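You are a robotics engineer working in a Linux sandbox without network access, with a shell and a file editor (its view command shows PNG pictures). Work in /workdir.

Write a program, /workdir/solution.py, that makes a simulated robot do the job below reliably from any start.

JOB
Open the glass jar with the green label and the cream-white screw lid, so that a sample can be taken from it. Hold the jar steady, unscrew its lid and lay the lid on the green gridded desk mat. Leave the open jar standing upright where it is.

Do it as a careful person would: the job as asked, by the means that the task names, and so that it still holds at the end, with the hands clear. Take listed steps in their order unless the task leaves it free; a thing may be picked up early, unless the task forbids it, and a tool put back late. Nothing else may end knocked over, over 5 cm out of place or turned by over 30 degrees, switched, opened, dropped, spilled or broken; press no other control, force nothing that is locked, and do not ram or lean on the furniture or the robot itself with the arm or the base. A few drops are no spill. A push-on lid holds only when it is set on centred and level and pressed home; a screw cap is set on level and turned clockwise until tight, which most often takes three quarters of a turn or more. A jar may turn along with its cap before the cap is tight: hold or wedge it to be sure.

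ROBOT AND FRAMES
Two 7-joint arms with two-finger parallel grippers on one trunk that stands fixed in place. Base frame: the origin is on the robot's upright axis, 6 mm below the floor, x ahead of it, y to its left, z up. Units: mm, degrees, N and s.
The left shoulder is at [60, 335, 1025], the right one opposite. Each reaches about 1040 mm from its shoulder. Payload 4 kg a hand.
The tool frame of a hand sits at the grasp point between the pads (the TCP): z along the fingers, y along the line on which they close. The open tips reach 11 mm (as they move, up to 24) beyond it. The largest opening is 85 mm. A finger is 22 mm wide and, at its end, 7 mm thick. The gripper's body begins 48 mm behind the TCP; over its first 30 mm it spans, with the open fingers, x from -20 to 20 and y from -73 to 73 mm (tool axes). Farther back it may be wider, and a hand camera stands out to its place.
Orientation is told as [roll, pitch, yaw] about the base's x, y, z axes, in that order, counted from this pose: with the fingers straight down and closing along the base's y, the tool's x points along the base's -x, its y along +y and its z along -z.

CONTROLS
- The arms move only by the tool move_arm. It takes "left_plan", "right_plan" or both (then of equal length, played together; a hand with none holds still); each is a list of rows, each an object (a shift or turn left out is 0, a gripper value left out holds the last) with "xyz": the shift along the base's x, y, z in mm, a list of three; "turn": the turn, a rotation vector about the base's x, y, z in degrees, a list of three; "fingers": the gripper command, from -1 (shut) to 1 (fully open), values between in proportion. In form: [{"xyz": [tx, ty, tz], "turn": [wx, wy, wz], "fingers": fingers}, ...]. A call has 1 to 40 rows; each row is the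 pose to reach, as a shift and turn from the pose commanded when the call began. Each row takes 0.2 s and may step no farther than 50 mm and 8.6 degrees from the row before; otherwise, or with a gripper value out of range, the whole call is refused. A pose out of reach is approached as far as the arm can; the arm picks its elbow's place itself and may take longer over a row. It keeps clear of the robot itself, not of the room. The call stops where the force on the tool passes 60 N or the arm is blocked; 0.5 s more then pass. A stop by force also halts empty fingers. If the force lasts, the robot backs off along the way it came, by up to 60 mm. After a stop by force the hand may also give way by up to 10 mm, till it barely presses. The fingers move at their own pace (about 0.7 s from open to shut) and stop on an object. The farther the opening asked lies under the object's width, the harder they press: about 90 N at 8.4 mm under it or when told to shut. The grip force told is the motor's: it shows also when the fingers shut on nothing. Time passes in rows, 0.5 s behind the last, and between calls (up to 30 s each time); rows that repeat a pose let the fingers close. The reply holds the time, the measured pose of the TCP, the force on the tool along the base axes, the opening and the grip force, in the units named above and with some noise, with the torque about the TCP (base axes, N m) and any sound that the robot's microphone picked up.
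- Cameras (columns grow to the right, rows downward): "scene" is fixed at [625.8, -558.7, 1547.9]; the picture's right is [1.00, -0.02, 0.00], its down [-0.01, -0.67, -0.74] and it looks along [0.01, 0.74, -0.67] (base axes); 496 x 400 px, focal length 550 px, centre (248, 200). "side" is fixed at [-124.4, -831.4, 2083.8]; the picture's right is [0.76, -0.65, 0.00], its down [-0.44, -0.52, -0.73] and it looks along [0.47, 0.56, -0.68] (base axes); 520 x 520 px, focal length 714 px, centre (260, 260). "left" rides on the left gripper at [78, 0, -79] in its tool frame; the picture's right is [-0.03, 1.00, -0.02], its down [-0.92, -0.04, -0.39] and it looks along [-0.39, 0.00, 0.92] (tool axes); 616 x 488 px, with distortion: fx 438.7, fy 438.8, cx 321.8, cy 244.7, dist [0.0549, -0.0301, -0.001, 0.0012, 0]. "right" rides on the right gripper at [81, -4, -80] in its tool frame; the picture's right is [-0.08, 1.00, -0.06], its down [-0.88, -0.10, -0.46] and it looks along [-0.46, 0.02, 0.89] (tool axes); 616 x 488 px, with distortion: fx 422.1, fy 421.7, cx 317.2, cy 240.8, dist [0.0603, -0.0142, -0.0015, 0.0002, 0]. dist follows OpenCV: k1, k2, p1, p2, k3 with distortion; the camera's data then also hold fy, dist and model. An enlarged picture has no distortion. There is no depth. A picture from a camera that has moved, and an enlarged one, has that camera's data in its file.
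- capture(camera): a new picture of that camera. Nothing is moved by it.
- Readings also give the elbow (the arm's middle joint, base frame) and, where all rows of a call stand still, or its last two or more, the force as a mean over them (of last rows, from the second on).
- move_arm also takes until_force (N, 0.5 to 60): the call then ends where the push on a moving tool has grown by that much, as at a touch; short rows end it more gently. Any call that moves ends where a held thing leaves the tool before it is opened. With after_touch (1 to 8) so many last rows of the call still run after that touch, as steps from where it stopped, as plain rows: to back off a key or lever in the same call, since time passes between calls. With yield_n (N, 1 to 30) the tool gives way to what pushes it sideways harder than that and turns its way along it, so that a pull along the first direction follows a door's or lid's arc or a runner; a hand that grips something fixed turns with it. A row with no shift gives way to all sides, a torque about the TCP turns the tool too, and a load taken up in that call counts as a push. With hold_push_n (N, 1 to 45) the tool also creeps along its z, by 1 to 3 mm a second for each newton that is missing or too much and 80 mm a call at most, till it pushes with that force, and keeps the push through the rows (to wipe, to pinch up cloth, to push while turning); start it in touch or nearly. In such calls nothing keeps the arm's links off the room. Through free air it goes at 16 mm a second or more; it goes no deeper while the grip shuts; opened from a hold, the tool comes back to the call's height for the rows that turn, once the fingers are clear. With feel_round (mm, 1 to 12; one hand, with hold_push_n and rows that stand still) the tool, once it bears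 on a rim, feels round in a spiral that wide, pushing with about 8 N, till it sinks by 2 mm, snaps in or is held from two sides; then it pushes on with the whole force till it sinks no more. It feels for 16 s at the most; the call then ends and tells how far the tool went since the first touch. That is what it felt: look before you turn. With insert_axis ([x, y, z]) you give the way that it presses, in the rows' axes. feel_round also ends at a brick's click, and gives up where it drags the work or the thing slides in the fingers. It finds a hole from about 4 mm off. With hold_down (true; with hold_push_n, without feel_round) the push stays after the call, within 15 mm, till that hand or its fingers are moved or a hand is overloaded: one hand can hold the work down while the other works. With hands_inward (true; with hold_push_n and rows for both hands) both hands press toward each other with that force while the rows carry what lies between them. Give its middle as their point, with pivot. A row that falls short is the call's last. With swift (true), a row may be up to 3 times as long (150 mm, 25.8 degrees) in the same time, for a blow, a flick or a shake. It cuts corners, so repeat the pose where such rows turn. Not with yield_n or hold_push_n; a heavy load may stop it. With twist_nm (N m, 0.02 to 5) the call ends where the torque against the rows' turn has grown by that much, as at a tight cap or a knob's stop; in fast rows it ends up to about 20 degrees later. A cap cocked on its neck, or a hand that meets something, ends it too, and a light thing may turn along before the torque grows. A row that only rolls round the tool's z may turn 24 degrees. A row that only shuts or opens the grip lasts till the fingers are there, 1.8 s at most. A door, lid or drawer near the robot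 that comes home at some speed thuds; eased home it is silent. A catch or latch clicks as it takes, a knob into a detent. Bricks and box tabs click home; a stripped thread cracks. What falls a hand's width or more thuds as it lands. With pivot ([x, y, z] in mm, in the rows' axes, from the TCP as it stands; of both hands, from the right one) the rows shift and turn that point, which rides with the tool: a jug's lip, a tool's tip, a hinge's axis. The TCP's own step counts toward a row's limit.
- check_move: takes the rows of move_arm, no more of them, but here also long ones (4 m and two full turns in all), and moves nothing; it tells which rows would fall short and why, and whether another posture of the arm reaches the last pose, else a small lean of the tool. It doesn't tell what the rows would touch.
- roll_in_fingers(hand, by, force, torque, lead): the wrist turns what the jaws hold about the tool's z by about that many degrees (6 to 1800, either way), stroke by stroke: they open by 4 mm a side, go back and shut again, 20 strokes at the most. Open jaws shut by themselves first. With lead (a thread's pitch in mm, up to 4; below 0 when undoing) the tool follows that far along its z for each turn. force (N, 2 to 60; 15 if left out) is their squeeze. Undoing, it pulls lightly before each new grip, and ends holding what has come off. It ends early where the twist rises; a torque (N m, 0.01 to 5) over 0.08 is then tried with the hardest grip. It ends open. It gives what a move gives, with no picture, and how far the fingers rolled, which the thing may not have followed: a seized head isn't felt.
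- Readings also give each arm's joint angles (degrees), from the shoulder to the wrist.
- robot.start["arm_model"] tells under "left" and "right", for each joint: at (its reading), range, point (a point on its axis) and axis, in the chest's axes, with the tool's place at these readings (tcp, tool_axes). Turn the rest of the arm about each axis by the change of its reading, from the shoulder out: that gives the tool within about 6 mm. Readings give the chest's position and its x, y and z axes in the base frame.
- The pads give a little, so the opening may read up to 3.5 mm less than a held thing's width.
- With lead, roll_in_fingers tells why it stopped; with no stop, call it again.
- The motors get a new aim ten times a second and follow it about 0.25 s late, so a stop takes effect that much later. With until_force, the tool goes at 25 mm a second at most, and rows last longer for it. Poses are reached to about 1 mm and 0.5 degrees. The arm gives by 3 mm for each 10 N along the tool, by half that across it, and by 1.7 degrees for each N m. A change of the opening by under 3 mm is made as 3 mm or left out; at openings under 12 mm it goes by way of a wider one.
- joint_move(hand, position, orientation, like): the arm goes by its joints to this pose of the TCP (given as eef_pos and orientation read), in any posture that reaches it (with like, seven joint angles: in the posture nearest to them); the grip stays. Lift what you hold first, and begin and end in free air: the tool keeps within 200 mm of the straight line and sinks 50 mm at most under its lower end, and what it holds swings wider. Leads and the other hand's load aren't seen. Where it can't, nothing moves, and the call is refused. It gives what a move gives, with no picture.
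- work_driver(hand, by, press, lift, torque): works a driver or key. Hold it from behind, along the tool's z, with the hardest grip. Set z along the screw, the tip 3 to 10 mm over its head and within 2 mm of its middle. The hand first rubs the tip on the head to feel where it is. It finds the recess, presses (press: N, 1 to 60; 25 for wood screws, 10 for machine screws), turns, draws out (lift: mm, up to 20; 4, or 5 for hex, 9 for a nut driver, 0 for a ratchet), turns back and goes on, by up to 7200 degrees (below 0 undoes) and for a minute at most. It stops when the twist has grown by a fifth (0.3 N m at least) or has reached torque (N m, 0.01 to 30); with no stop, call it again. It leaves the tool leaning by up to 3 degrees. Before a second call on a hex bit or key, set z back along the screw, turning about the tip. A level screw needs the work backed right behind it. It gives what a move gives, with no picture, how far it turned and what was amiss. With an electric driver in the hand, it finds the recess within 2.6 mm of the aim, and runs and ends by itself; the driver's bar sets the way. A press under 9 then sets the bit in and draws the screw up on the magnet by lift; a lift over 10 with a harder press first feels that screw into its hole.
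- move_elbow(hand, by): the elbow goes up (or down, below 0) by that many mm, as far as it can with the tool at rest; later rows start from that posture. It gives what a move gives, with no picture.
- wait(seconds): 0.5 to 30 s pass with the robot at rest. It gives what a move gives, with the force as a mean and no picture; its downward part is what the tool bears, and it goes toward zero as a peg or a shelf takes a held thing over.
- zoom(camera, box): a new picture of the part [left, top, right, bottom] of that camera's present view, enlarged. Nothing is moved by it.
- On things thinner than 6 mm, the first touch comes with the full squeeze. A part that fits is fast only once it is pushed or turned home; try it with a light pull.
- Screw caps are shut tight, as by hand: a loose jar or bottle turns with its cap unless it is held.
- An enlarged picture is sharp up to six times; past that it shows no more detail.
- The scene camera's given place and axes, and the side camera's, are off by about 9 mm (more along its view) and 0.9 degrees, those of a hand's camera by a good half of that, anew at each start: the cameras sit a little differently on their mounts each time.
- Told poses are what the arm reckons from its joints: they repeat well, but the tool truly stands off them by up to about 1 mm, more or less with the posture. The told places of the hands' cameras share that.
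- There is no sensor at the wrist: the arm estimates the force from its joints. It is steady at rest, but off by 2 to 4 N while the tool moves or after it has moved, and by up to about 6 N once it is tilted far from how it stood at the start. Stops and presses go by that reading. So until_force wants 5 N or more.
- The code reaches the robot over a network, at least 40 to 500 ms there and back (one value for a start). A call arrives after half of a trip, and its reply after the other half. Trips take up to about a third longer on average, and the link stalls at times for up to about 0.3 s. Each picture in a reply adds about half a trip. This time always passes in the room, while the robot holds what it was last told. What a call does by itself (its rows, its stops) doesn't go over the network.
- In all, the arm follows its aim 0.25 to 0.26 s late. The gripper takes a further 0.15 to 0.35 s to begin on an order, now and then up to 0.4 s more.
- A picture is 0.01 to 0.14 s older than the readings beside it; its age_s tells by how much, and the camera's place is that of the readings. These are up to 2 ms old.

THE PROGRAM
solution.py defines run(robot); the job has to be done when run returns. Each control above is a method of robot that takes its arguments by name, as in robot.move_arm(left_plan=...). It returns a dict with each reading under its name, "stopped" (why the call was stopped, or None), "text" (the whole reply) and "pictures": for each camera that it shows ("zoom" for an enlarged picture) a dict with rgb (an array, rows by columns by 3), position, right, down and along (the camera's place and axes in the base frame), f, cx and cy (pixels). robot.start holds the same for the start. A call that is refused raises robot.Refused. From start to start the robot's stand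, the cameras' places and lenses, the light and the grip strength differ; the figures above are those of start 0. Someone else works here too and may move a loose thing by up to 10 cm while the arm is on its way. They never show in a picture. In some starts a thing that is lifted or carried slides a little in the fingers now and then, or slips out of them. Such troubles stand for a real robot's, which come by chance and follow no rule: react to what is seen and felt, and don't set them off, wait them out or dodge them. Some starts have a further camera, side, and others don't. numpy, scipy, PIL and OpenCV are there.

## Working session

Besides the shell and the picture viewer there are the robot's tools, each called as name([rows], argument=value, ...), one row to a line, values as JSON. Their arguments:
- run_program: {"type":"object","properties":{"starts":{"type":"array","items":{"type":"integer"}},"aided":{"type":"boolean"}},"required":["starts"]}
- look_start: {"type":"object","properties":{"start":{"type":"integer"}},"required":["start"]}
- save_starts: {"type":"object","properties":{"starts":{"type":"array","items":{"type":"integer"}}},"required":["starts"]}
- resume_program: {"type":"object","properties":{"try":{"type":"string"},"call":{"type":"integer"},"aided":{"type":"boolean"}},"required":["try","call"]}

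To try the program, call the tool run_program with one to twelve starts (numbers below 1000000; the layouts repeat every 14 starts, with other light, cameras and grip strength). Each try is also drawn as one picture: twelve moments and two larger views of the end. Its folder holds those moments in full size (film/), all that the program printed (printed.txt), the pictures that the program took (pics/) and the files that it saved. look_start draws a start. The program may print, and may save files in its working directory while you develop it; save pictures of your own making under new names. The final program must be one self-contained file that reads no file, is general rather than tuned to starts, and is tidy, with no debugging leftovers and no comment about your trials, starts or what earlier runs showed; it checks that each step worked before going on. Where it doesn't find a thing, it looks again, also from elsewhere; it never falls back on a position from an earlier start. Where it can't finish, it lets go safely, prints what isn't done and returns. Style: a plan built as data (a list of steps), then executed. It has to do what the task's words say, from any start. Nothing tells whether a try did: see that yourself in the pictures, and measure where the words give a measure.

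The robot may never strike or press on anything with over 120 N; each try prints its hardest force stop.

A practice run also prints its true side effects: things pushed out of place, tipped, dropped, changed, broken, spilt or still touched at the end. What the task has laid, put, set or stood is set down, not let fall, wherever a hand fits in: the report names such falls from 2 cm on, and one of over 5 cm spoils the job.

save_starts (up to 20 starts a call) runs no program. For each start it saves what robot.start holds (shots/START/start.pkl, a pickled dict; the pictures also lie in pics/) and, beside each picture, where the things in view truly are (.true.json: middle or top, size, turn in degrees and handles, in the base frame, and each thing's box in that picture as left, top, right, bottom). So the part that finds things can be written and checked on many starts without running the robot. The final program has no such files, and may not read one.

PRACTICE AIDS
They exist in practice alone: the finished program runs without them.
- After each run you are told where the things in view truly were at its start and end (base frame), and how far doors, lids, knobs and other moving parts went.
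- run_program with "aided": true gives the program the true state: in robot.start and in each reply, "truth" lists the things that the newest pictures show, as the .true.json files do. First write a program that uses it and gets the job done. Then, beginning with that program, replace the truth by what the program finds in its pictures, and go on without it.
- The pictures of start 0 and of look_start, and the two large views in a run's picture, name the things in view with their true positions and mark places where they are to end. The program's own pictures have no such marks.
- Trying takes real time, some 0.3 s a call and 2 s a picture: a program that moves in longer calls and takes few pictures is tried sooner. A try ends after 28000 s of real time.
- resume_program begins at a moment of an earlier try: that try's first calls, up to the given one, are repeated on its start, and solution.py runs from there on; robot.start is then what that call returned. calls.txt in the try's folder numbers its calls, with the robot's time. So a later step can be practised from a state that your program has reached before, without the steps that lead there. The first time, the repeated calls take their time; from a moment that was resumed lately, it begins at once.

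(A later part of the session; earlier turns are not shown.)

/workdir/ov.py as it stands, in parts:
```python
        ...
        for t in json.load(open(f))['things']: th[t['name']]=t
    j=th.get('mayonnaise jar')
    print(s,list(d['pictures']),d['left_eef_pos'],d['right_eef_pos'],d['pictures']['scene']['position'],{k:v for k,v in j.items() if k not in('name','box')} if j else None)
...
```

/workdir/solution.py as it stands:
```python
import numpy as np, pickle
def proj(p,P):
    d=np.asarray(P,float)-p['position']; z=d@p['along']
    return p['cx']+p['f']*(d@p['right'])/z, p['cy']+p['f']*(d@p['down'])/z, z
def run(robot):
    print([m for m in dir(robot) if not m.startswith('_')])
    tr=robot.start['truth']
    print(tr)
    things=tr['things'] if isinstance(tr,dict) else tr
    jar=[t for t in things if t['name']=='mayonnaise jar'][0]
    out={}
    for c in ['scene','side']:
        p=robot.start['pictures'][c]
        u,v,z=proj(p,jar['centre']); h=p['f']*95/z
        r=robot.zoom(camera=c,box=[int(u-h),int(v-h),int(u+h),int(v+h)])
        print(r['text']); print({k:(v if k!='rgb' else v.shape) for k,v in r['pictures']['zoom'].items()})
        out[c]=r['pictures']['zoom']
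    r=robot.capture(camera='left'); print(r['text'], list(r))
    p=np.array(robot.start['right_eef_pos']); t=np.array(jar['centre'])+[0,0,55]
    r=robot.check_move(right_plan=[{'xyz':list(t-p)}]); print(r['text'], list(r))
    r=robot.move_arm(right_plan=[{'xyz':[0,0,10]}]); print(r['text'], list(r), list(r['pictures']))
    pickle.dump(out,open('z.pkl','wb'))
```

View /workdir/pics/z.png

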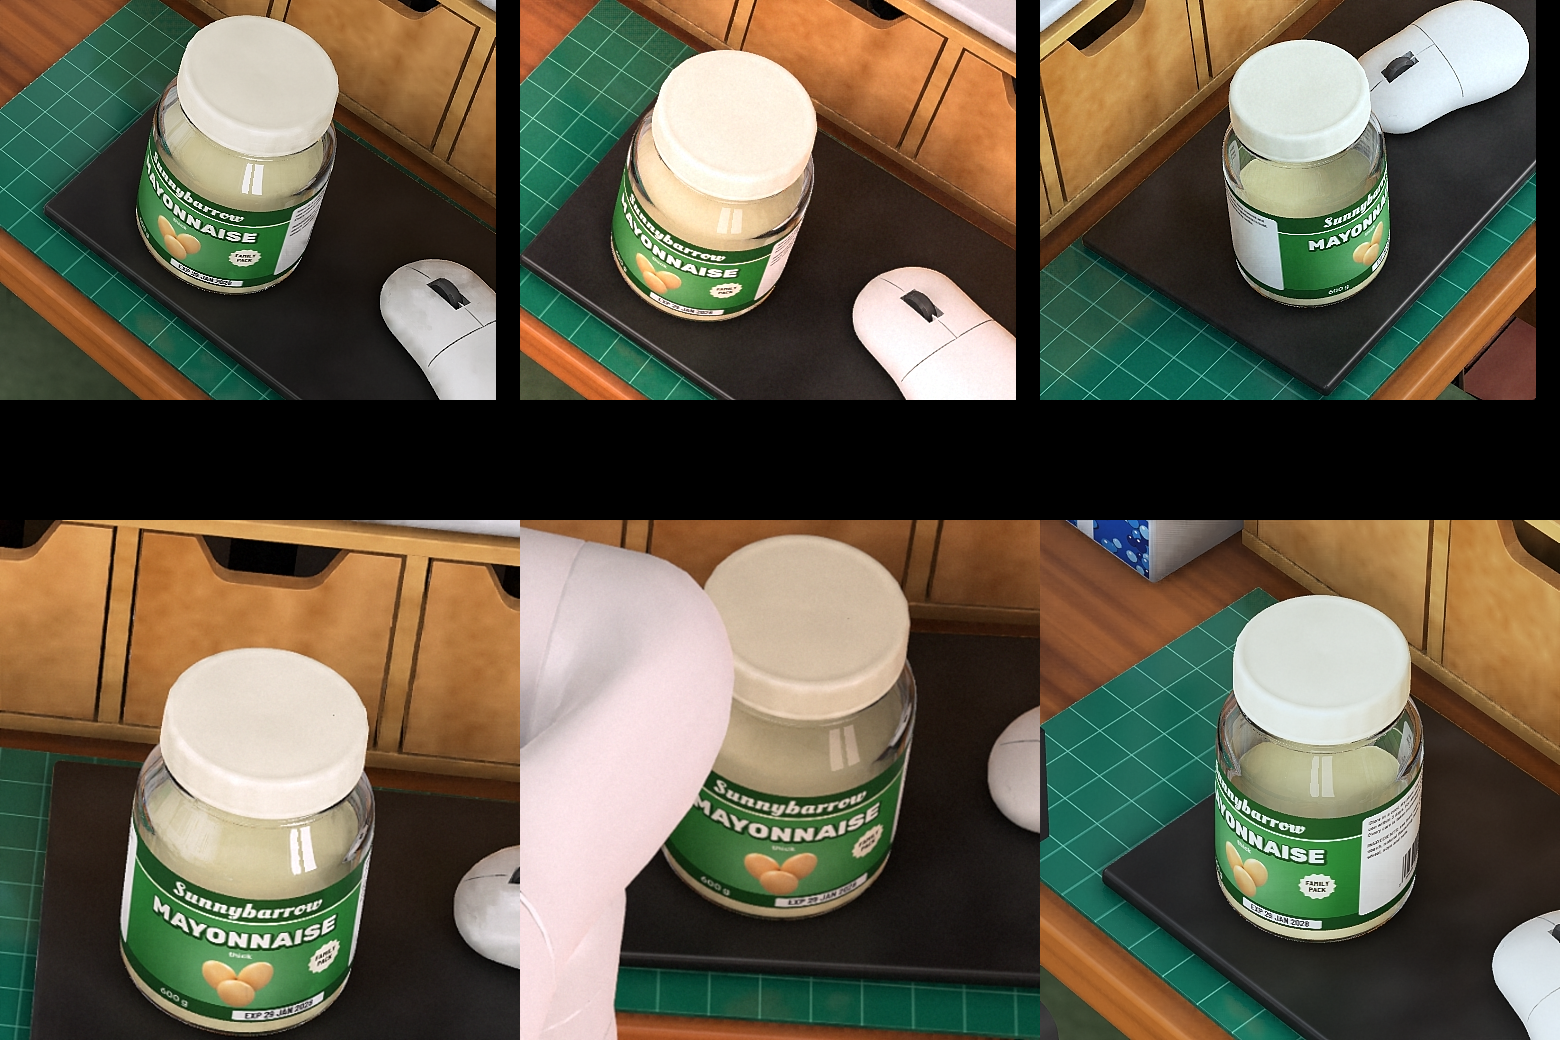

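```bash
cd /workdir; cat > tools.py <<'E'
import pickle,json,numpy as np,cv2
def load(s): return pickle.load(open(f'shots/{s}/start.pkl','rb'))
def loadpic(path):
    p=json.load(open(path[:-4]+'.json'))
    for k in('position','right','down','along'): p[k]=np.array(p[k],float)
    p['rgb']=cv2.imread(path)[...,::-1].copy(); return p
def K(p): return np.array([[p['f'],0,p['cx']],[0,p.get('fy',p['f']),p['cy']],[0,0,1.]])
def Rm(p): return np.array([p['right'],p['down'],p['along']],float)
def ray(p,uv):
    n=cv2.undistortPoints(np.array([[uv]],float),K(p),np.array(p.get('dist',np.zeros(5)),float))[0,0]
    d=Rm(p).T@np.r_[n,1]; return d/np.linalg.norm(d)
def tri(*obs):
    A=np.zeros((3,3));b=np.zeros(3)
    for p,uv in obs:
        d=ray(p,uv);M=np.eye(3)-np.outer(d,d);A+=M;b+=M@p['position']
    X=np.linalg.solve(A,b)
    return X.round(),[round(np.linalg.norm(np.cross(X-p['position'],ray(p,uv)))) for p,uv in obs]
def onz(p,uv,z):
    d=ray(p,uv);return (p['position']+d*(z-p['position'][2])/d[2]).round()
def montage(paths,out,cols=3,scale=1):
    ims=[cv2.imread(p) if isinstance(p,str) else p for p in paths]
    h=max(i.shape[0] for i in ims);w=max(i.shape[1] for i in ims)
    rows=(len(ims)+cols-1)//cols
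    M=np.zeros((rows*h,cols*w,3),np.uint8)
    for k,i in enumerate(ims): M[k//cols*h:k//cols*h+i.shape[0],k%cols*w:k%cols*w+i.shape[1]]=i
    if scale!=1: M=cv2.resize(M,None,fx=scale,fy=scale,interpolation=cv2.INTER_AREA)
    cv2.imwrite(out,M)
E
python3 - <<'E'
from tools import *
P=load(0)['pictures']
print('chair back top right',tri((P['side'],(396,432)),(P['right'],(107,389))))
print('chair back top left',tri((P['scene'],(78,316)),(P['right'],(445,50))))
print('armrest left front',tri((P['scene'],(223,268)),(P['right'],(575,207))))
print('post base',onz(P['scene'],(228,180),764), onz(P['left'],(385,187),764))
print('desk front-left corner',onz(P['scene'],(175,194),764))
print('riser front-left top',tri((P['scene'],(356,195)),(P['side'],(292,247))))
print('riser foot',onz(P['scene'],(350,238),764),onz(P['scene'],(490,322),764))
print('monitor ll',tri((P['scene'],(385,110)),(P['side'],(275,183))))
print('mat corners',onz(P['scene'],(296,302),767),onz(P['scene'],(360,251),767),'pad corner',onz(P['scene'],(324,310),775))
E
```

```text
chair back top right (array([ 625., -384.,  859.]), [18, 18])
chair back top left (array([377., -69., 864.]), [6, 6])
armrest left front (array([587., 165., 692.]), [6, 6])
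post base [599. 365. 764.] [469. 254. 764.]
desk front-left corner [486. 321. 764.]
riser front-left top (array([825., 160., 875.]), [20, 20])
riser foot [840. 185. 764.] [1048.  -16.  764.]
monitor ll (array([886., 291., 972.]), [18, 18])
mat corners [721.  29. 767.] [853. 147. 767.] pad corner [766.   6. 775.]
```

```bash
cd /workdir; cat >> tools.py <<'E'
import glob
def truth(s):
    th={}
    for f in glob.glob(f'shots/{s}/pics/*.true.json'):
        for t in json.load(open(f))['things']: th[t['name']]=t
    return th
def proj(p,X):
    X=np.asarray(X,float);c=(X-p['position'])@Rm(p).T
    x=c[...,0]/c[...,2];y=c[...,1]/c[...,2]
    k1,k2,p1,p2,k3=p.get('dist',np.zeros(5));r2=x*x+y*y;g=1+k1*r2+k2*r2*r2+k3*r2**3
    xd=x*g+2*p1*x*y+p2*(r2+2*x*x);yd=y*g+p1*(r2+2*y*y)+2*p2*x*y
    return np.stack([p['cx']+p['f']*xd,p['cy']+p.get('fy',p['f'])*yd],-1)
E
python3 - <<'E'
from tools import *
ims=[]
for s in range(14):
    j=truth(s)['mayonnaise jar'];a=np.radians(j['yaw']);u=np.array([np.cos(a),np.sin(a),0]);n=np.array([-u[1],u[0],0])
    o=np.r_[j['centre'][:2],j['foot_top_z'][0]-8]
    U,N=np.meshgrid(np.arange(-200,480),np.arange(140,-140,-1))
    X=o+U[...,None]*u+N[...,None]*n
    p=load(s)['pictures']['side'];m=proj(p,X).astype(np.float32)
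    im=cv2.remap(p['rgb'][...,::-1],m[...,0],m[...,1],cv2.INTER_CUBIC)
    cv2.putText(im,f"{s} D={j['size'][0]}",(5,25),0,.8,(0,255,255),2)
    for k in range(0,680,50): cv2.line(im,(k,270),(k,280),(0,255,255))
    cv2.circle(im,(200,140),int(j['size'][0]*.85/2),(0,0,255))
    ims.append(im)
montage(ims,'pics/ortho.png',cols=3)
E
```

```text
(no output)
```

View /workdir/pics/ortho.png

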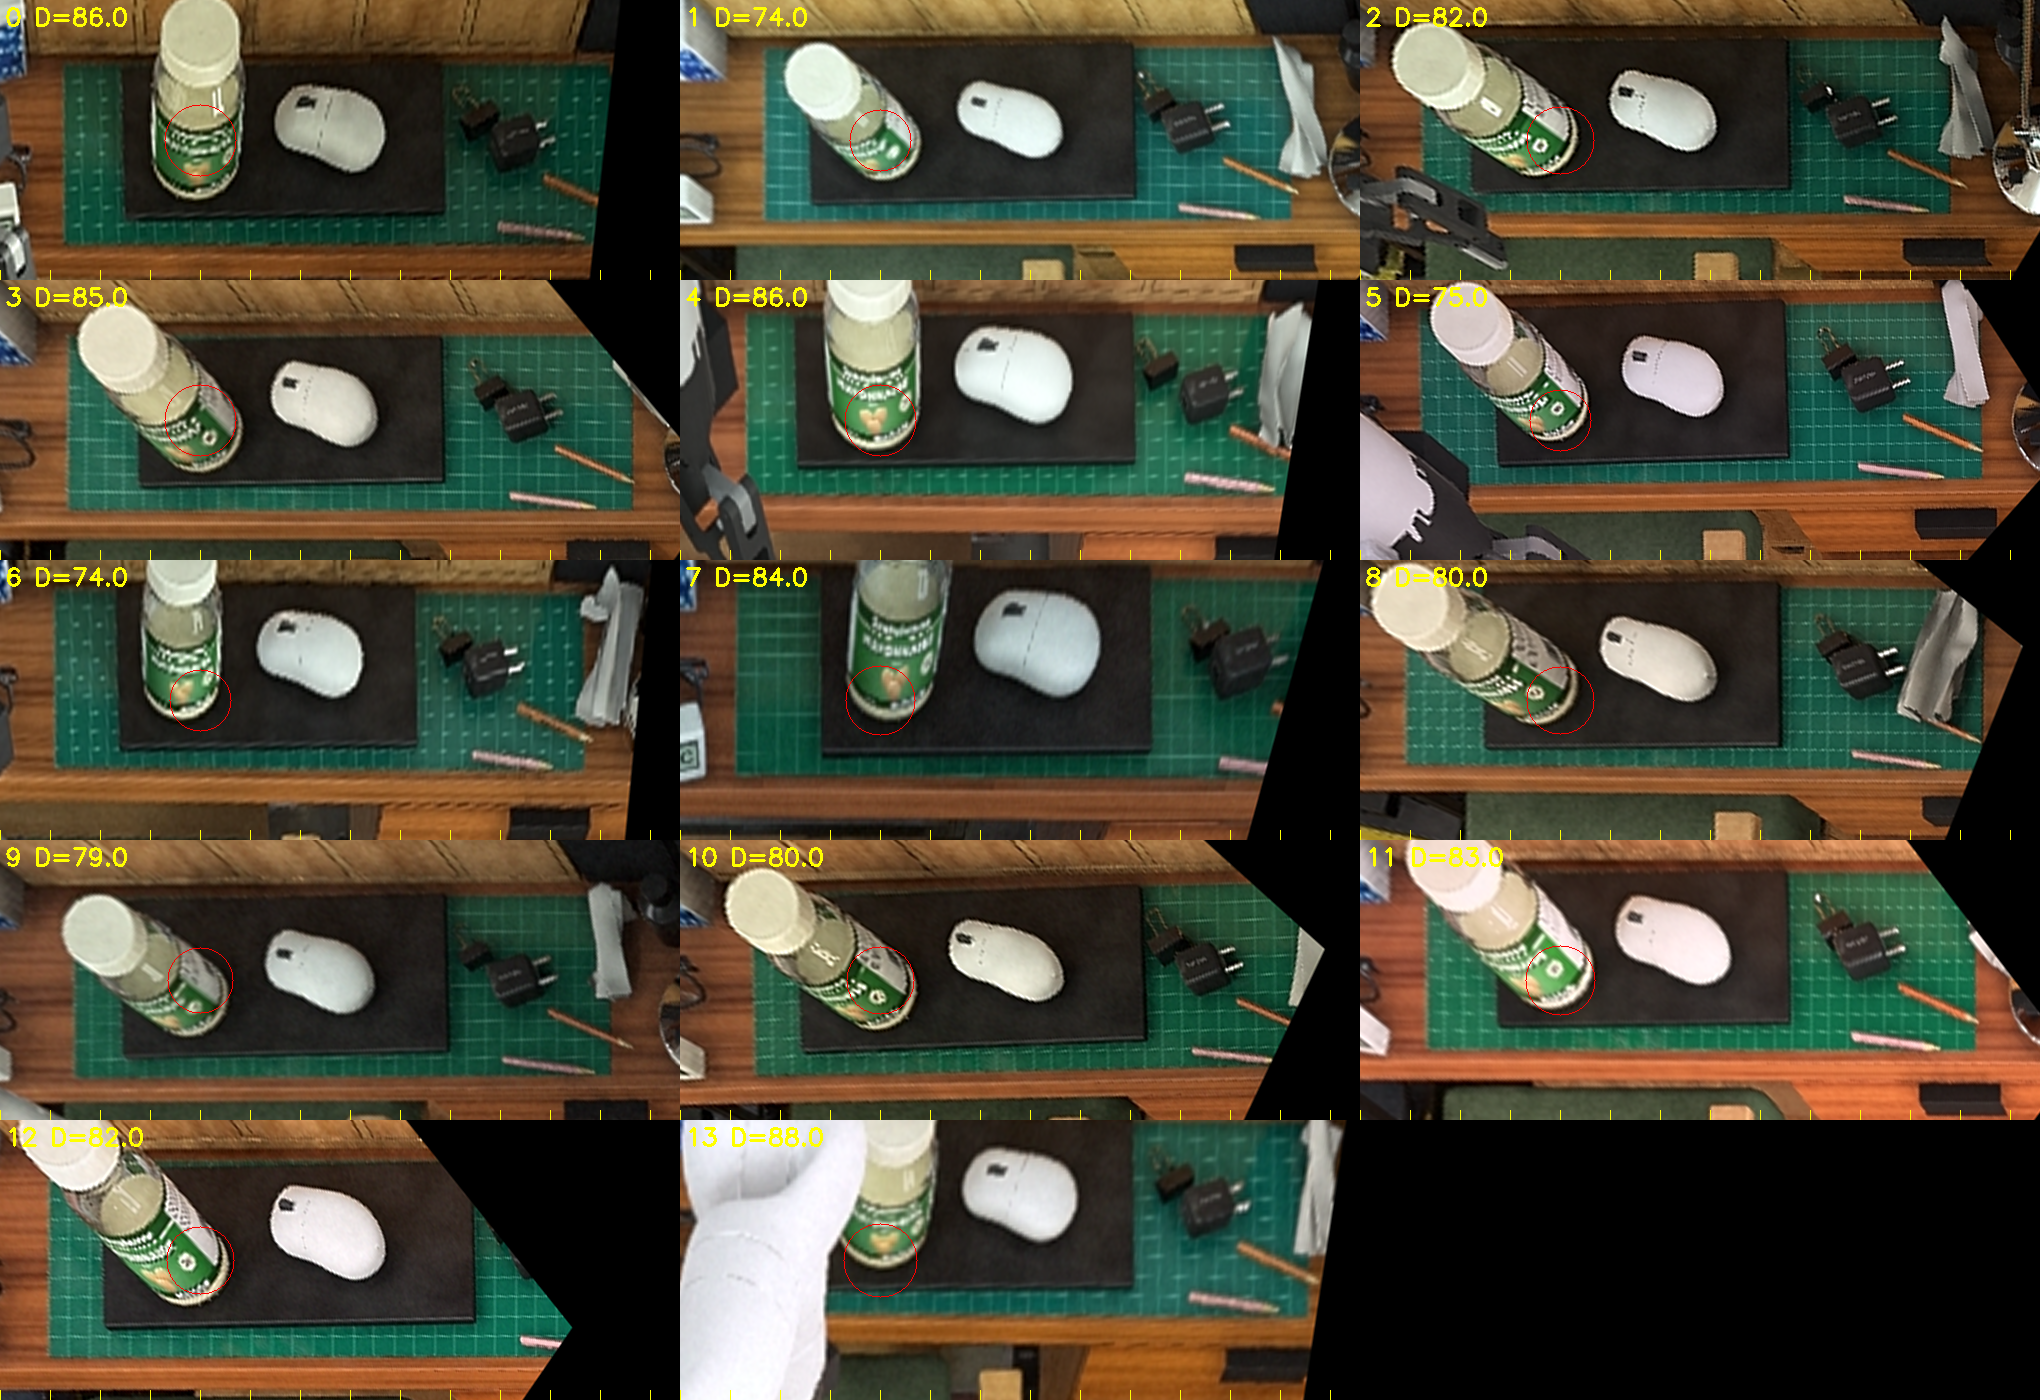

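```bash
cd /workdir; cat > base.py <<'E'
import numpy as np, pickle, cv2
from scipy.spatial.transform import Rotation as Rot
UP=np.array([0,0,1.])
DOWN_POSE=np.diag([-1.,1,-1])
def heading(a): a=np.radians(a); return np.array([np.cos(a),np.sin(a),0])
def tool_axes(head,dip,roll=0):
    return Rot.from_euler('ZY',[head,dip-90],degrees=True).as_matrix()@DOWN_POSE@Rot.from_euler('z',roll,degrees=True).as_matrix()
class Arm:
    def __init__(s,robot,side):
        s.robot=robot;s.side=side;s.read(robot.start);s.p,s.R=s.pos,s.axes
    def read(s,r):
        g=lambda k:r[s.side+'_'+k]
        s.pos=np.array(g('eef_pos'));s.axes=Rot.from_euler('xyz',g('orientation'),degrees=True).as_matrix()@DOWN_POSE
        s.force=np.array(g('ft_force'));s.torque=np.array(g('wrist_torque'));s.width=g('width');s.grip=g('grip_force');s.q=g('joint angles');s.elbow=g('elbow')
    def play(s,poses,fingers=None,tag='',**kw):
        for i in range(0,len(poses),40):
            part=poses[i:i+40]
            rows=[{'xyz':(p-s.p).tolist(),'turn':Rot.from_matrix(R@s.R.T).as_rotvec(degrees=True).tolist()} for p,R in part]
            if fingers is not None:
                for r in rows:r['fingers']=fingers
            r=s.robot.move_arm(**{s.side+'_plan':rows},**kw);s.read(r)
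            extra={k:v for k,v in r.items() if not k.startswith(('left_','right_','chest','left joints','right joints')) and k not in('text','truth','pictures','t') and v}
            o='left' if s.side=='right' else 'right'
            print(f"{r['t']:6.1f} {s.side[0]} {tag:8s} p{s.pos} e{(s.pos-part[-1][0]).round(1)} r{Rot.from_matrix(s.axes@part[-1][1].T).as_rotvec(degrees=True).round(1)} F{s.force} T{s.torque} w{s.width} g{s.grip} | oF{r[o+'_ft_force']} oTz{r[o+'_wrist_torque'][2]} ow{r[o+'_width']}",extra or '')
            if r['stopped']:
                s.p,s.R=s.pos,s.axes;return r
            s.p,s.R=part[-1]
        return r
    def move(s,*way,mm=30,deg=7,**kw):
        poses=[];p0,R0=s.p,s.R
        for p,R in way:
            w=Rot.from_matrix(R@R0.T).as_rotvec()
            n=max(1,int(np.ceil(max(np.linalg.norm(p-p0)/mm,np.degrees(np.linalg.norm(w))/deg))))
            poses+=[(p0+(p-p0)*k/n,Rot.from_rotvec(w*k/n).as_matrix()@R0) for k in range(1,n+1)]
            p0,R0=p,R
        return s.play(poses,**kw)
    def fingers(s,w,**kw): return s.play([(s.p,s.R)],fingers=float(np.clip(w/42.5-1,-1,1)),tag=f'grip{w:.0f}',**kw)
def zoom_at(robot,cam,P,half):
    p=robot.start['pictures'][cam] if cam in robot.start['pictures'] else robot.capture(camera=cam)['pictures'][cam]
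    d=np.asarray(P,float)-p['position']; z=d@p['along']
    u,v=p['cx']+p['f']*(d@p['right'])/z, p['cy']+p['f']*(d@p['down'])/z;h=p['f']*half/z
    H,W=p['rgb'].shape[:2]
    return robot.zoom(camera=cam,box=[max(0,int(u-h)),max(0,int(v-h)),min(W,int(u+h)),min(H,int(v+h))])
def true_jar(r):
    return [t for t in r['truth'] if t['name']=='mayonnaise jar'][0]
E
cat > exp.py <<'E'
def run(robot):
    L,R=Arm(robot,'left'),Arm(robot,'right')
    j=true_jar(robot.start);z0,z1=j['foot_top_z'];c=np.r_[j['centre'][:2],z0];D=j['size'][0]
    aL=np.degrees(np.arctan2(c[1]-335,c[0]-60));aR=np.degrees(np.arctan2(c[1]+335,c[0]-60))+30
    L.move(*[(L.p,tool_axes(0,90,-r)) for r in (60,120,180)],deg=20,tag='roll')
    RL=tool_axes(aL,45,180);RR=tool_axes(aR,25)
    top=c+UP*(z1-z0+3)
    L.move((top-RL[:,2]*150,RL),tag='view');print(L.q,L.elbow)
    robot.capture(camera='left')
    hold=c+UP*70
    R.move((hold-RR[:,2]*180+UP*60,RR),(hold-RR[:,2]*150,RR),tag='view');print(R.q,R.elbow)
    robot.capture(camera='right')
    r=robot.capture(camera='scene');robot.capture(camera='side')
    j=true_jar(r);print(j);z0,z1=j['foot_top_z'];c=np.r_[j['centre'][:2],z0];hold=c+UP*70;top=c+UP*(z1-z0+3)
    R.move((hold-heading(aR)*80+UP*10,RR),(hold-heading(aR)*45,RR),mm=10,tag='near',until_force=10);print(R.q,R.elbow)
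    robot.capture(camera='right');robot.capture(camera='left')
    L.move((top+UP*25,RL),mm=10,tag='near',until_force=10);print(L.q,L.elbow)
    robot.capture(camera='left');zoom_at(robot,'scene',top,200);zoom_at(robot,'side',top,200)
    for a in (-20,20):
        L.move((top+UP*25,tool_axes(aL+a,45,180)),deg=4,tag=f'swing{a}',until_force=10);print(L.q,L.elbow)
        robot.capture(camera='scene');robot.capture(camera='side')
E
cat base.py exp.py > solution.py
```

```text
(no output)
```

run_program(starts=[3,5], aided=true)

```text
start 3: the program ran to its end; ended at 30 s after 20 calls; force stops 0; side effects: none; picture: runs/004_start3/film.png
truly, at the start (base frame, mm): mayonnaise jar middle [903.0, -14.0, 819.0], turned -49.0 degrees; key case middle [700.0, 375.0, 1176.0], turned -49.0 degrees; pocket notebook middle [623.0, 272.0, 771.0], turned -36.0 degrees; pocket notebook middle [620.0, 275.0, 762.0], turned -44.0 degrees; pocket notebook middle [618.0, 278.0, 753.0], turned -52.0 degrees; desk thermometer middle [699.0, 118.0, 770.0], turned -36.0 degrees; coiled headphone lead middle [783.0, 447.0, 1129.0], turned -49.0 degrees
truly, at the end (base frame, mm): mayonnaise jar middle [903.0, -14.0, 819.0], turned -49.0 degrees; lid middle [903.0, -14.0, 873.0], turned -49.0 degrees; keyboard space key middle [963.0, 134.0, 881.0], slid to -0.0 (shut 0.0, open 2.0); drawing tablet middle [978.0, -64.0, 756.0], turned -48.0 degrees; keyboard n key middle [989.0, 140.0, 881.0], slid to -0.0 (shut 0.0, open 2.0); keyboard middle [1047.0, 94.0, 873.0], turned -49.0 degrees; keyboard b key middle [977.0, 154.0, 881.0], slid to -0.0 (shut 0.0, open 2.0); computer mouse middle [1002.0, -98.0, 778.0], turned 21.0 degrees; keyboard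 m key middle [1046.0, 102.0, 881.0], slid to -0.0 (shut 0.0, open 2.0); keyboard l key middle [1034.0, 116.0, 881.0], slid to -0.0 (shut 0.0, open 2.0); keyboard k key middle [1022.0, 129.0, 881.0], slid to -0.0 (shut 0.0, open 2.0); keyboard j key middle [1010.0, 143.0, 881.0], slid to -0.0 (shut 0.0, open 2.0); keyboard v key middle [965.0, 167.0, 881.0], slid to -0.0 (shut 0.0, open 2.0); keyboard h key middle [998.0, 156.0, 881.0], slid to -0.0 (shut 0.0, open 2.0); keyboard c key middle [953.0, 181.0, 881.0], slid to -0.0 (shut 0.0, open 2.0); keyboard g key middle [986.0, 170.0, 881.0], slid to -0.0 (shut 0.0, open 2.0)
truly, parts that move: keyboard space key slides from 0 (shut) to 2 (open) mm: -0 at the start, -0 to -0 on the way, -0 at the end; keyboard v key slides from 0 (shut) to 2 (open) mm: -0 at the start, -0 to -0 on the way, -0 at the end; keyboard c key slides from 0 (shut) to 2 (open) mm: -0 at the start, -0 to -0 on the way, -0 at the end; keyboard b key slides from 0 (shut) to 2 (open) mm: -0 at the start, -0 to -0 on the way, -0 at the end; keyboard x key slides from 0 (shut) to 2 (open) mm: -0 at the start, -0 to -0 on the way, -0 at the end; keyboard n key slides from 0 (shut) to 2 (open) mm: -0 at the start, -0 to -0 on the way, -0 at the end; keyboard w key slides from 0 (shut) to 2 (open) mm: -0 at the start, -0 to -0 on the way, -0 at the end; keyboard f key slides from 0 (shut) to 2 (open) mm: -0 at the start, -0 to -0 on the way, -0 at the end
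   3.5 l roll     p[ 416.1  195.7 1097.4] e[-0.3 -0.5  0. ] r[-0.2  0.  -0. ] F[-0.2 -0.2 -0.2] T[ 0.04 -0.09 -0.04] w85.2 g0.0 | oF[-0.3, 0.4, 0.3] oTz0.0 ow85.2 
   7.4 l view     p[804.8  26.6 986.7] e[-0.2  0.  -0.4] r[-0.2 -0.  -0.1] F[ 1.8  0.7 -0.2] T[-0.48  0.16  0.07] w85.2 g0.1 | oF[0.1, -0.6, 0.4] oTz0.04 ow85.2 
[39.9, 47.7, 37.4, 69.0, -55.0, 31.4, 37.0] [305.0, 133.9, 1305.0]
  12.0 r view     p[ 773.2 -142.6  976.3] e[-44.  -23.2  82.9] r[-2.2  4.1 -3.3] F[-1.6 -3.3  0.8] T[ 0.18 -0.04  0.02] w85.2 g0.0 | oF[0.9, 0.3, -1.1] oTz0.08 ow85.2 {'right hand out of reach, approached as far as the arm can': 'row 14 (row 14: joint 7 at its end (1 is at the shoulder); short by 29.0 mm and 6.0 degrees)'}
[-34.1, 88.4, -104.5, 84.1, 92.1, 43.9, 175.6] [399.9, -576.9, 1043.0]
{'name': 'mayonnaise jar', 'centre': [903.0, -14.0, 819.0], 'size': [85.0, 85.0, 118.0], 'yaw': -49.0, 'tilt': 0, 'foot_top_z': [760.0, 878.0]}
  16.6 r near     p[ 805.1 -101.4  926. ] e[-69.5 -52.5  96. ] r[-2.1  4.  -3.7] F[-2.7 -1.9  0.5] T[ 0.18 -0.12 -0.03] w85.2 g0.0 | oF[1.0, 0.3, -1.1] oTz0.08 ow85.2 {'right hand out of reach, approached as far as the arm can': 'row 8 (row 8: joint 7 at its end (1 is at the shoulder); short by 5.0 mm and 0.0 degrees)'}
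[-28.5, 88.9, -95.7, 78.4, 93.0, 35.1, 174.7] [424.1, -541.0, 1039.0]
  23.4 l near     p[902.9 -14.  906.1] e[-0.1  0.   0.1] r[-0.2 -0.1  0. ] F[ 1.1 -0.5 -0.4] T[-0.08  0.04  0.14] w85.2 g0.0 | oF[-3.0, -1.8, 0.6] oTz-0.07 ow85.2 
[32.6, 68.4, 39.8, 38.1, -52.9, 38.0, 22.1] [395.2, 123.9, 1176.3]
  26.3 l swing-20 p[903.1 -13.8 906.1] e[0.1 0.2 0.1] r[ 0.2 -0.   0.1] F[ 1.3 -0.4 -1.6] T[-0.24 -0.05  0.11] w85.2 g0.0 | oF[-2.7, -1.6, 0.4] oTz-0.1 ow85.2 
[21.4, 71.2, 27.2, 26.9, -56.3, 49.0, 45.9] [433.7, 189.9, 1158.1]
  29.7 l swing20  p[903.  -13.2 905.5] e[ 0.   0.8 -0.5] r[-0.1  0.1 -0.1] F[ 0.7 -0.1 -1.6] T[-0.18 -0.27 -0.01] w85.2 g0.2 | oF[-2.7, -1.9, 0.3] oTz-0.08 ow85.2 
[39.0, 74.5, 58.8, 28.7, -43.7, 46.0, -17.0] [382.2, 80.9, 1132.1]

start 5: the program ran to its end; ended at 28 s after 20 calls; force stops 0; side effects: none; picture: runs/004_start5/film.png
truly, at the start (base frame, mm): mayonnaise jar middle [841.0, 0.0, 820.0], turned -89.0 degrees; lid middle [841.0, 0.0, 871.0], turned -89.0 degrees; colour pencil middle [782.0, -345.0, 758.0], turned 173.0 degrees; computer mouse middle [862.0, -125.0, 780.0], turned -19.0 degrees; gridded desk mat middle [860.0, -142.0, 754.0], turned -89.0 degrees
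truly, at the end (base frame, mm): mayonnaise jar middle [841.0, 0.0, 820.0], turned -89.0 degrees; lid middle [841.0, 0.0, 871.0], turned -89.0 degrees; keyboard space key middle [981.0, 73.0, 883.0], slid to -0.0 (shut 0.0, open 2.0); computer mouse middle [862.0, -125.0, 780.0], turned -19.0 degrees; drawing tablet middle [866.0, -85.0, 760.0], turned -88.0 degrees; keyboard n key middle [1004.0, 62.0, 883.0], slid to -0.0 (shut 0.0, open 2.0); keyboard middle [1019.0, -11.0, 876.0], turned -89.0 degrees; keyboard b key middle [1004.0, 79.0, 883.0], slid to -0.0 (shut 0.0, open 2.0); keyboard m key middle [1023.0, -4.0, 883.0], slid to -0.0 (shut 0.0, open 2.0); keyboard l key middle [1023.0, 14.0, 883.0], slid to -0.0 (shut 0.0, open 2.0); keyboard k key middle [1023.0, 32.0, 883.0], slid to -0.0 (shut 0.0, open 2.0); keyboard j key middle [1022.0, 50.0, 883.0], slid to -0.0 (shut 0.0, open 2.0); gridded desk mat middle [860.0, -142.0, 754.0], turned -89.0 degrees; keyboard v key middle [1003.0, 97.0, 883.0], slid to -0.0 (shut 0.0, open 2.0); keyboard h key middle [1022.0, 68.0, 883.0], slid to -0.0 (shut 0.0, open 2.0); keyboard c key middle [1003.0, 115.0, 883.0], slid to -0.0 (shut 0.0, open 2.0)
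truly, parts that move: keyboard space key slides from 0 (shut) to 2 (open) mm: -0 at the start, -0 to -0 on the way, -0 at the end; keyboard n key slides from 0 (shut) to 2 (open) mm: -0 at the start, -0 to -0 on the way, -0 at the end; keyboard b key slides from 0 (shut) to 2 (open) mm: -0 at the start, -0 to -0 on the way, -0 at the end; keyboard v key slides from 0 (shut) to 2 (open) mm: -0 at the start, -0 to -0 on the way, -0 at the end; keyboard c key slides from 0 (shut) to 2 (open) mm: -0 at the start, -0 to -0 on the way, -0 at the end; keyboard x key slides from 0 (shut) to 2 (open) mm: -0 at the start, -0 to -0 on the way, -0 at the end; keyboard j key slides from 0 (shut) to 2 (open) mm: -0 at the start, -0 to -0 on the way, -0 at the end; keyboard k key slides from 0 (shut) to 2 (open) mm: -0 at the start, -0 to -0 on the way, -0 at the end
   3.4 l roll     p[ 426.1  172.8 1112.9] e[ 0.2 -0.3  0.3] r[-0.1  0.1  0.3] F[-1.6  1.6  0.5] T[-0.21 -0.24  0.09] w85.1 g0.0 | oF[-0.4, -0.1, -0.3] oTz0.03 ow85.1 
   6.6 l view     p[743.8  42.2 985.8] e[0.3 0.4 0.7] r[0.  0.2 0.1] F[-1.   3.7  1.7] T[-0.33  0.29 -0.2 ] w85.1 g0.0 | oF[0.3, 0.2, -0.9] oTz0.0 ow85.1 
[48.7, 42.6, 46.5, 84.4, -69.6, 30.7, 52.4] [255.9, 118.1, 1331.2]
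  10.2 r view     p[ 734.3 -132.6  972.8] e[-25.3 -23.7  75.4] r[-1.4  2.4 -2. ] F[-1.8 -1.1  3.4] T[-0.4   0.09 -0.04] w85.1 g0.1 | oF[0.4, 3.5, 1.0] oTz-0.23 ow85.1 {'right hand out of reach, approached as far as the arm can': 'row 12 (row 12: joint 7 at its end (1 is at the shoulder); short by 10.0 mm and 3.0 degrees)'}
[-38.0, 86.3, -99.5, 91.2, 89.0, 37.0, 175.5] [383.0, -597.9, 1058.0]
{'name': 'mayonnaise jar', 'centre': [841.0, 0.0, 820.0], 'size': [75.0, 75.0, 112.0], 'yaw': -89.0, 'tilt': 0, 'foot_top_z': [764.0, 876.0]}
  15.9 r near     p[788.2 -59.8 909.3] e[-25.9 -23.8  75.3] r[-1.4  2.5 -2. ] F[-2.1 -1.9  3.1] T[-0.35  0.   -0.08] w85.1 g0.0 | oF[0.5, 3.4, 0.9] oTz-0.23 ow85.1 
[-26.4, 88.9, -91.1, 79.7, 91.9, 28.9, 175.7] [431.2, -528.1, 1039.0]
  22.1 l near     p[8.412e+02 1.000e-01 9.040e+02] e[0.2 0.1 0. ] r[-0.1  0.2  0.1] F[0.1 3.1 1.7] T[-0.16  0.33 -0.13] w85.1 g0.0 | oF[-2.3, -1.8, 3.3] oTz-0.11 ow85.1 
[41.0, 60.9, 44.8, 61.6, -70.6, 33.0, 42.6] [343.7, 93.2, 1226.0]
  24.2 l swing-20 p[ 8.409e+02 -2.000e-01  9.042e+02] e[-0.1 -0.2  0.2] r[ 0.   0.1 -0.1] F[-1.4  4.2 -1.3] T[-0.39 -0.13 -0.2 ] w85.1 g0.1 | oF[-2.3, -2.0, 3.3] oTz-0.13 ow85.1 
[29.3, 60.9, 34.4, 55.6, -75.2, 44.6, 68.1] [384.9, 155.1, 1227.0]
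  27.4 l swing20  p[8.413e+02 6.000e-01 9.040e+02] e[0.3 0.6 0. ] r[ 0.2 -0.1 -0.1] F[-0.9  4.2  1.2] T[-0.41  0.05 -0.27] w85.1 g0.1 | oF[-2.3, -1.9, 3.3] oTz-0.13 ow85.1 
[51.5, 68.6, 63.9, 56.9, -59.1, 36.6, 2.2] [311.9, 27.0, 1173.0]
```

```bash
cd /workdir; ls runs/004_start5/pics/*.png; python3 - <<'E'
from tools import *
f=sorted(glob.glob('runs/004_start5/pics/*.png'))[4:13]
montage(f,'pics/m.png',3)
E
```

```text
runs/004_start5/pics/000_left.png
runs/004_start5/pics/000_right.png
runs/004_start5/pics/000_scene.png
runs/004_start5/pics/000_side.png
runs/004_start5/pics/004_left.png
runs/004_start5/pics/006_right.png
runs/004_start5/pics/007_scene.png
runs/004_start5/pics/008_side.png
runs/004_start5/pics/011_right.png
runs/004_start5/pics/012_left.png
runs/004_start5/pics/015_left.png
runs/004_start5/pics/016_zoom.png
runs/004_start5/pics/017_zoom.png
runs/004_start5/pics/019_scene.png
runs/004_start5/pics/020_side.png
runs/004_start5/pics/022_scene.png
runs/004_start5/pics/023_side.png
```

View /workdir/pics/m.png

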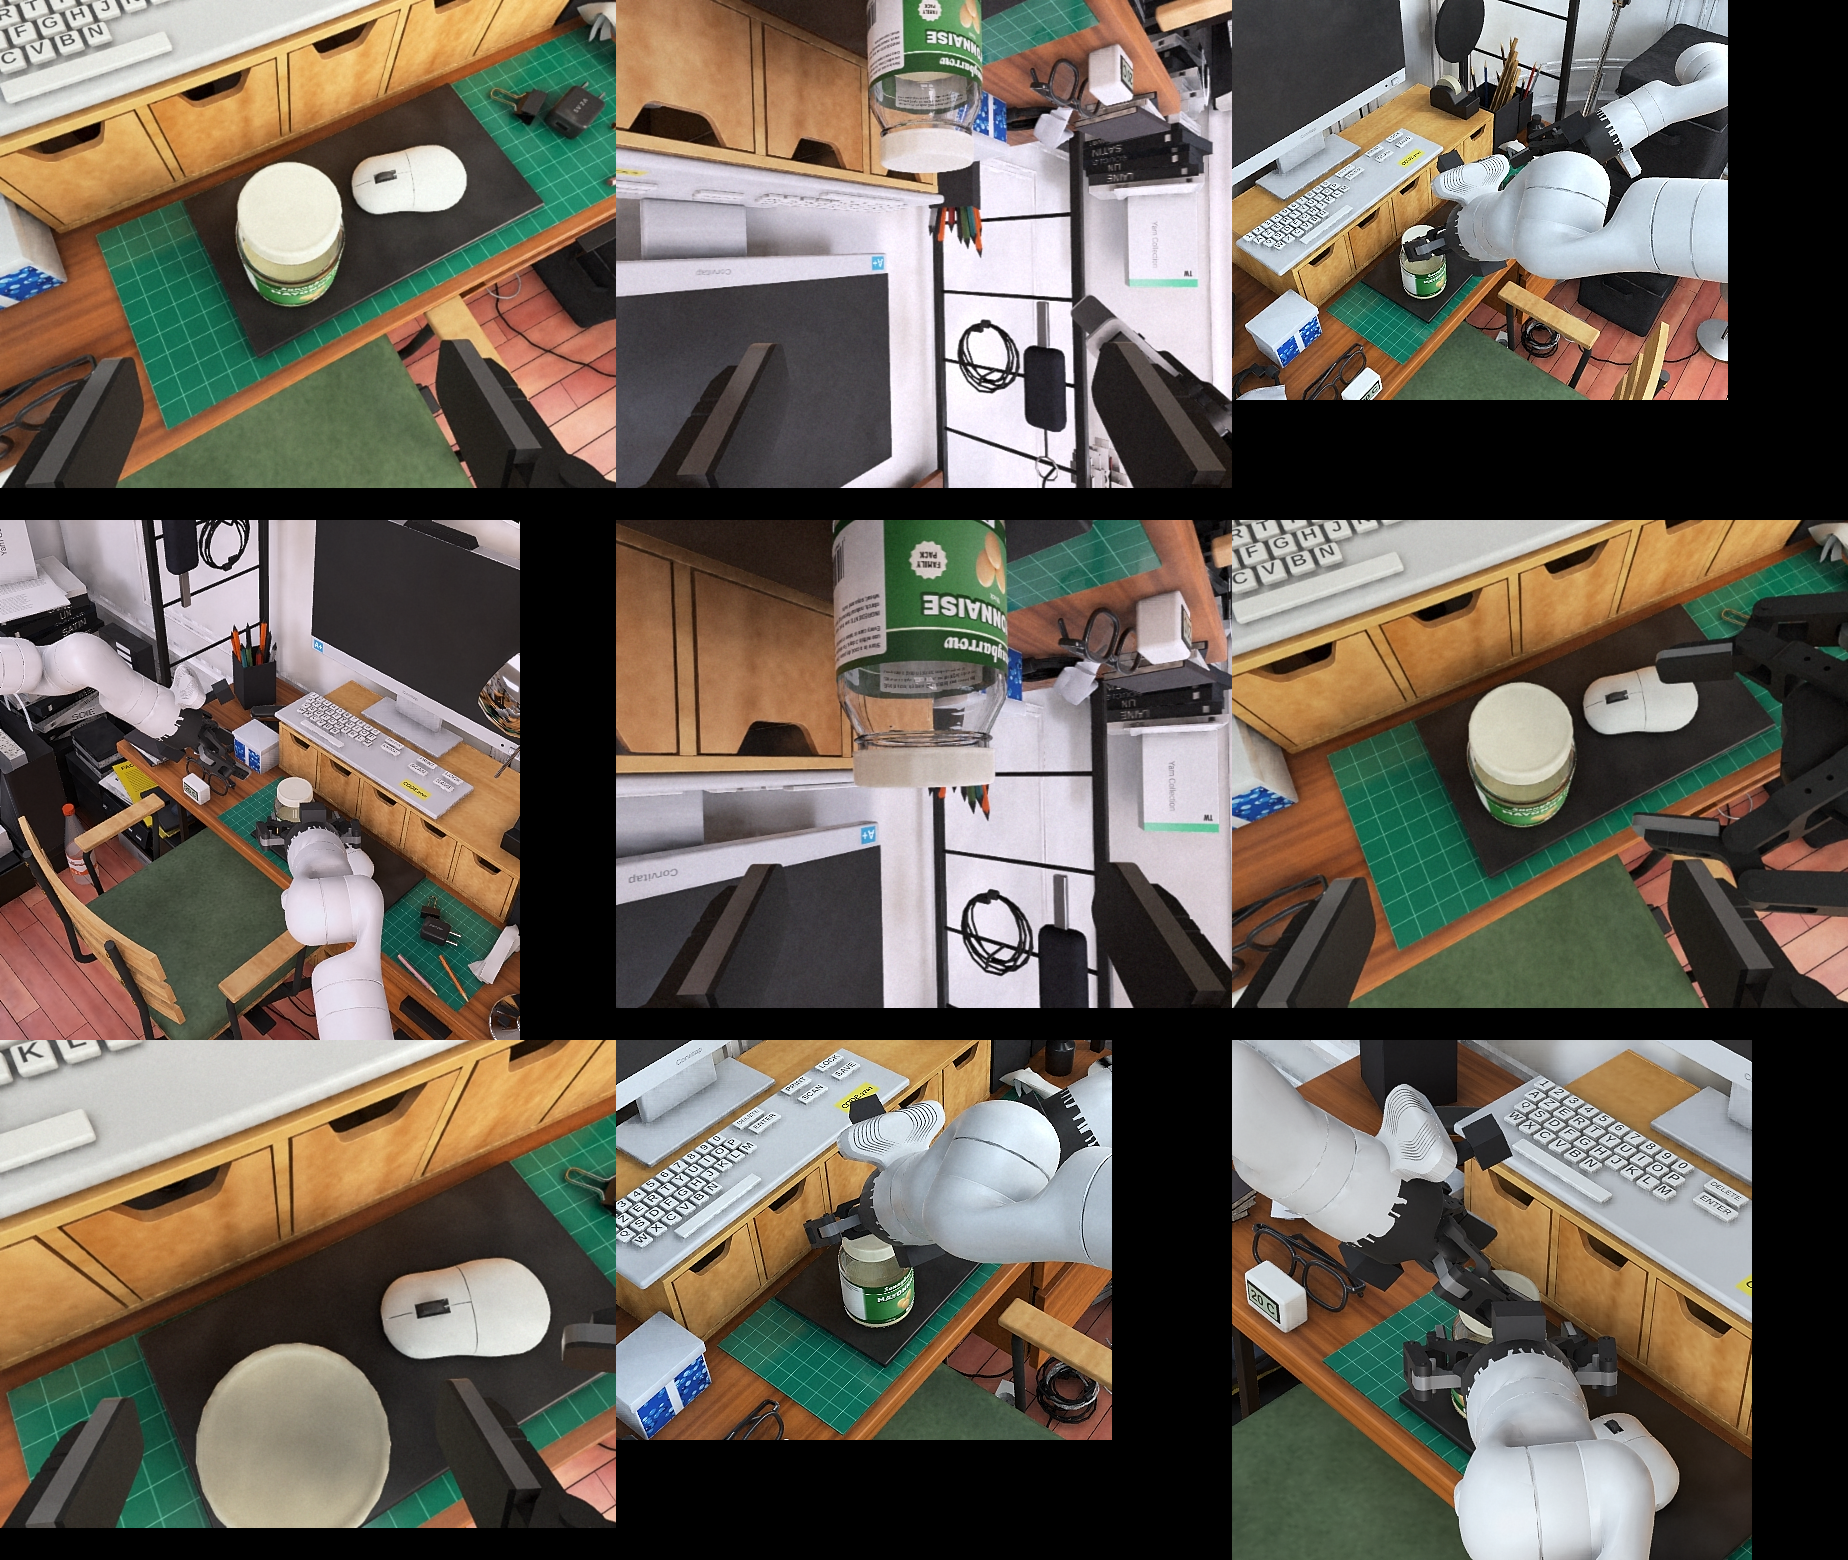

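```bash
cd /workdir; cat > exp.py <<'E'
def run(robot):
    L,R=Arm(robot,'left'),Arm(robot,'right')
    out=[]
    L.move(*[(L.p,tool_axes(0,90,-r)) for r in (60,120,180)],deg=20,tag='roll')
    R.move((np.array([480,-260,1080.]),tool_axes(0,90)))
    L.move((np.array([500,100,1130.]),tool_axes(-45,30,180)),(np.array([480,20,1100.]),tool_axes(-90,-15,180)))
    print(L.q)
    for head,w in((0,85),(-90,85),(-90,70),(0,70),(0,0)):
        R.move((R.p,tool_axes(head,90)));R.fingers(w)
        out.append((R.pos,R.axes,R.width,robot.capture(camera='left')['pictures']['left']))
    pickle.dump(out,open('h.pkl','wb'))
E
cat base.py exp.py > solution.py
```

```text
(no output)
```

run_program(starts=[5], aided=true)

```text
start 5: the program ran to its end; ended at 25 s after 18 calls; force stops 0; side effects: none; picture: runs/005_start5/film.png
truly, at the start (base frame, mm): mayonnaise jar middle [841.0, 0.0, 820.0], turned -89.0 degrees; lid middle [841.0, 0.0, 871.0], turned -89.0 degrees; colour pencil middle [782.0, -345.0, 758.0], turned 173.0 degrees; computer mouse middle [862.0, -125.0, 780.0], turned -19.0 degrees; gridded desk mat middle [860.0, -142.0, 754.0], turned -89.0 degrees
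truly, at the end (base frame, mm): mayonnaise jar middle [841.0, 0.0, 820.0], turned -89.0 degrees; lid middle [841.0, 0.0, 871.0], turned -89.0 degrees; desk lamp head middle [845.0, -375.0, 1271.0], turned to -0.0 degrees (shut -70.0, open 15.0); desk lamp upper arm middle [829.0, -520.0, 1188.0], turned to -0.1 degrees (shut -30.0, open 30.0); colour pencil middle [782.0, -345.0, 758.0], turned 173.0 degrees
truly, parts that move: desk lamp head turns from -70 (shut) to 15 (open) degrees: -0 at the start, -0 to -0 on the way, -0 at the end; desk lamp upper arm turns from -30 (shut) to 30 (open) degrees: -0.1 at the start, -0.1 to -0.1 on the way, -0.1 at the end
   3.5 l roll     p[ 426.   173.4 1112.2] e[ 0.1  0.3 -0.4] r[-0.1 -0.1  0.1] F[-1.1  2.8  0. ] T[-0.43 -0.05  0.15] w85.1 g0.0 | oF[0.8, -0.3, -0.5] oTz-0.02 ow85.1 
   5.1 r          p[ 479.6 -260.6 1080.1] e[-0.4 -0.6  0.1] r[ 0.  -0.1  0. ] F[ 0.5 -0.3 -0.6] T[ 0.16 -0.13 -0.08] w85.1 g0.1 | oF[-0.9, 2.9, -0.1] oTz0.08 ow85.1 
  10.1 l          p[ 479.1   19.4 1100.8] e[-0.9 -0.6  0.8] r[ 0.  -0.1 -0.2] F[-0.9  3.7 -1.2] T[-0.22  0.43  0.11] w85.1 g0.1 | oF[0.1, -0.5, -0.6] oTz0.07 ow85.1 
[151.7, -55.2, 139.5, 113.2, -81.9, 74.6, 158.8]
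  10.9 r          p[ 479.9 -260.1 1079.9] e[-0.1 -0.1 -0.1] r[0. 0. 0.] F[ 0.2 -0.3 -0.8] T[ 0.16 -0.11  0.07] w85.1 g0.1 | oF[-0.9, 4.2, -0.9] oTz0.06 ow85.1 
  11.7 r grip85   p[ 479.9 -260.1 1079.9] e[-0.1 -0.1 -0.1] r[0. 0. 0.] F[ 0.1 -0.1 -0.6] T[ 0.14 -0.13  0.07] w85.1 g0.0 | oF[-1.0, 4.2, -0.8] oTz0.07 ow85.1 
  15.1 r          p[ 479.7 -260.6 1080.1] e[-0.3 -0.6  0.1] r[-0.2 -0.1  0. ] F[-0.4 -1.7  0.3] T[ 0.2  -0.19 -0.04] w85.1 g0.0 | oF[-1.3, 4.4, -0.7] oTz0.08 ow85.1 
  15.9 r grip85   p[ 479.5 -260.4 1080. ] e[-0.5 -0.4  0. ] r[-0.1 -0.  -0. ] F[-0.2 -1.9  0.5] T[ 0.24 -0.21 -0.06] w85.1 g0.2 | oF[-1.3, 4.5, -0.5] oTz0.08 ow85.1 
  16.9 r          p[ 479.5 -260.4 1080. ] e[-0.5 -0.4  0. ] r[-0.1 -0.   0.1] F[-0.3 -1.9  0.4] T[ 0.25 -0.21 -0.06] w85.1 g0.1 | oF[-1.4, 4.4, -0.6] oTz0.09 ow85.1 
  18.1 r grip70   p[ 479.5 -260.4 1080. ] e[-0.5 -0.4  0. ] r[-0.1 -0.   0.1] F[-0.2 -2.   0.4] T[ 0.25 -0.2  -0.05] w70.3 g0.0 | oF[-1.3, 4.4, -0.6] oTz0.07 ow85.1 
  21.4 r          p[ 479.8 -260.1 1080. ] e[-0.2 -0.1  0. ] r[ 0.  -0.1  0.1] F[-0.9 -0.1  0.5] T[ 0.15 -0.16 -0.02] w70.0 g0.0 | oF[-1.4, 4.2, -0.4] oTz0.09 ow85.1 
  22.2 r grip70   p[ 479.8 -259.9 1080. ] e[-0.2  0.1  0. ] r[-0.  -0.1 -0.1] F[-0.8 -0.2  0.4] T[ 0.15 -0.14 -0.02] w70.3 g0.1 | oF[-1.6, 4.2, -0.3] oTz0.12 ow85.1 
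  23.2 r          p[ 479.8 -260.  1080.1] e[-0.2  0.   0.1] r[-0.  -0.1 -0.1] F[-0.8 -0.3  0.4] T[ 0.17 -0.15 -0.01] w70.3 g0.0 | oF[-1.5, 4.2, -0.4] oTz0.11 ow85.1 
  24.8 r grip0    p[ 479.8 -259.9 1080. ] e[-0.2  0.1  0. ] r[-0.  -0.1 -0.1] F[-0.8 -0.2  0.3] T[ 0.17 -0.15 -0.02] w0.0 g30.9 | oF[-1.4, 4.4, -0.4] oTz0.09 ow85.1
```

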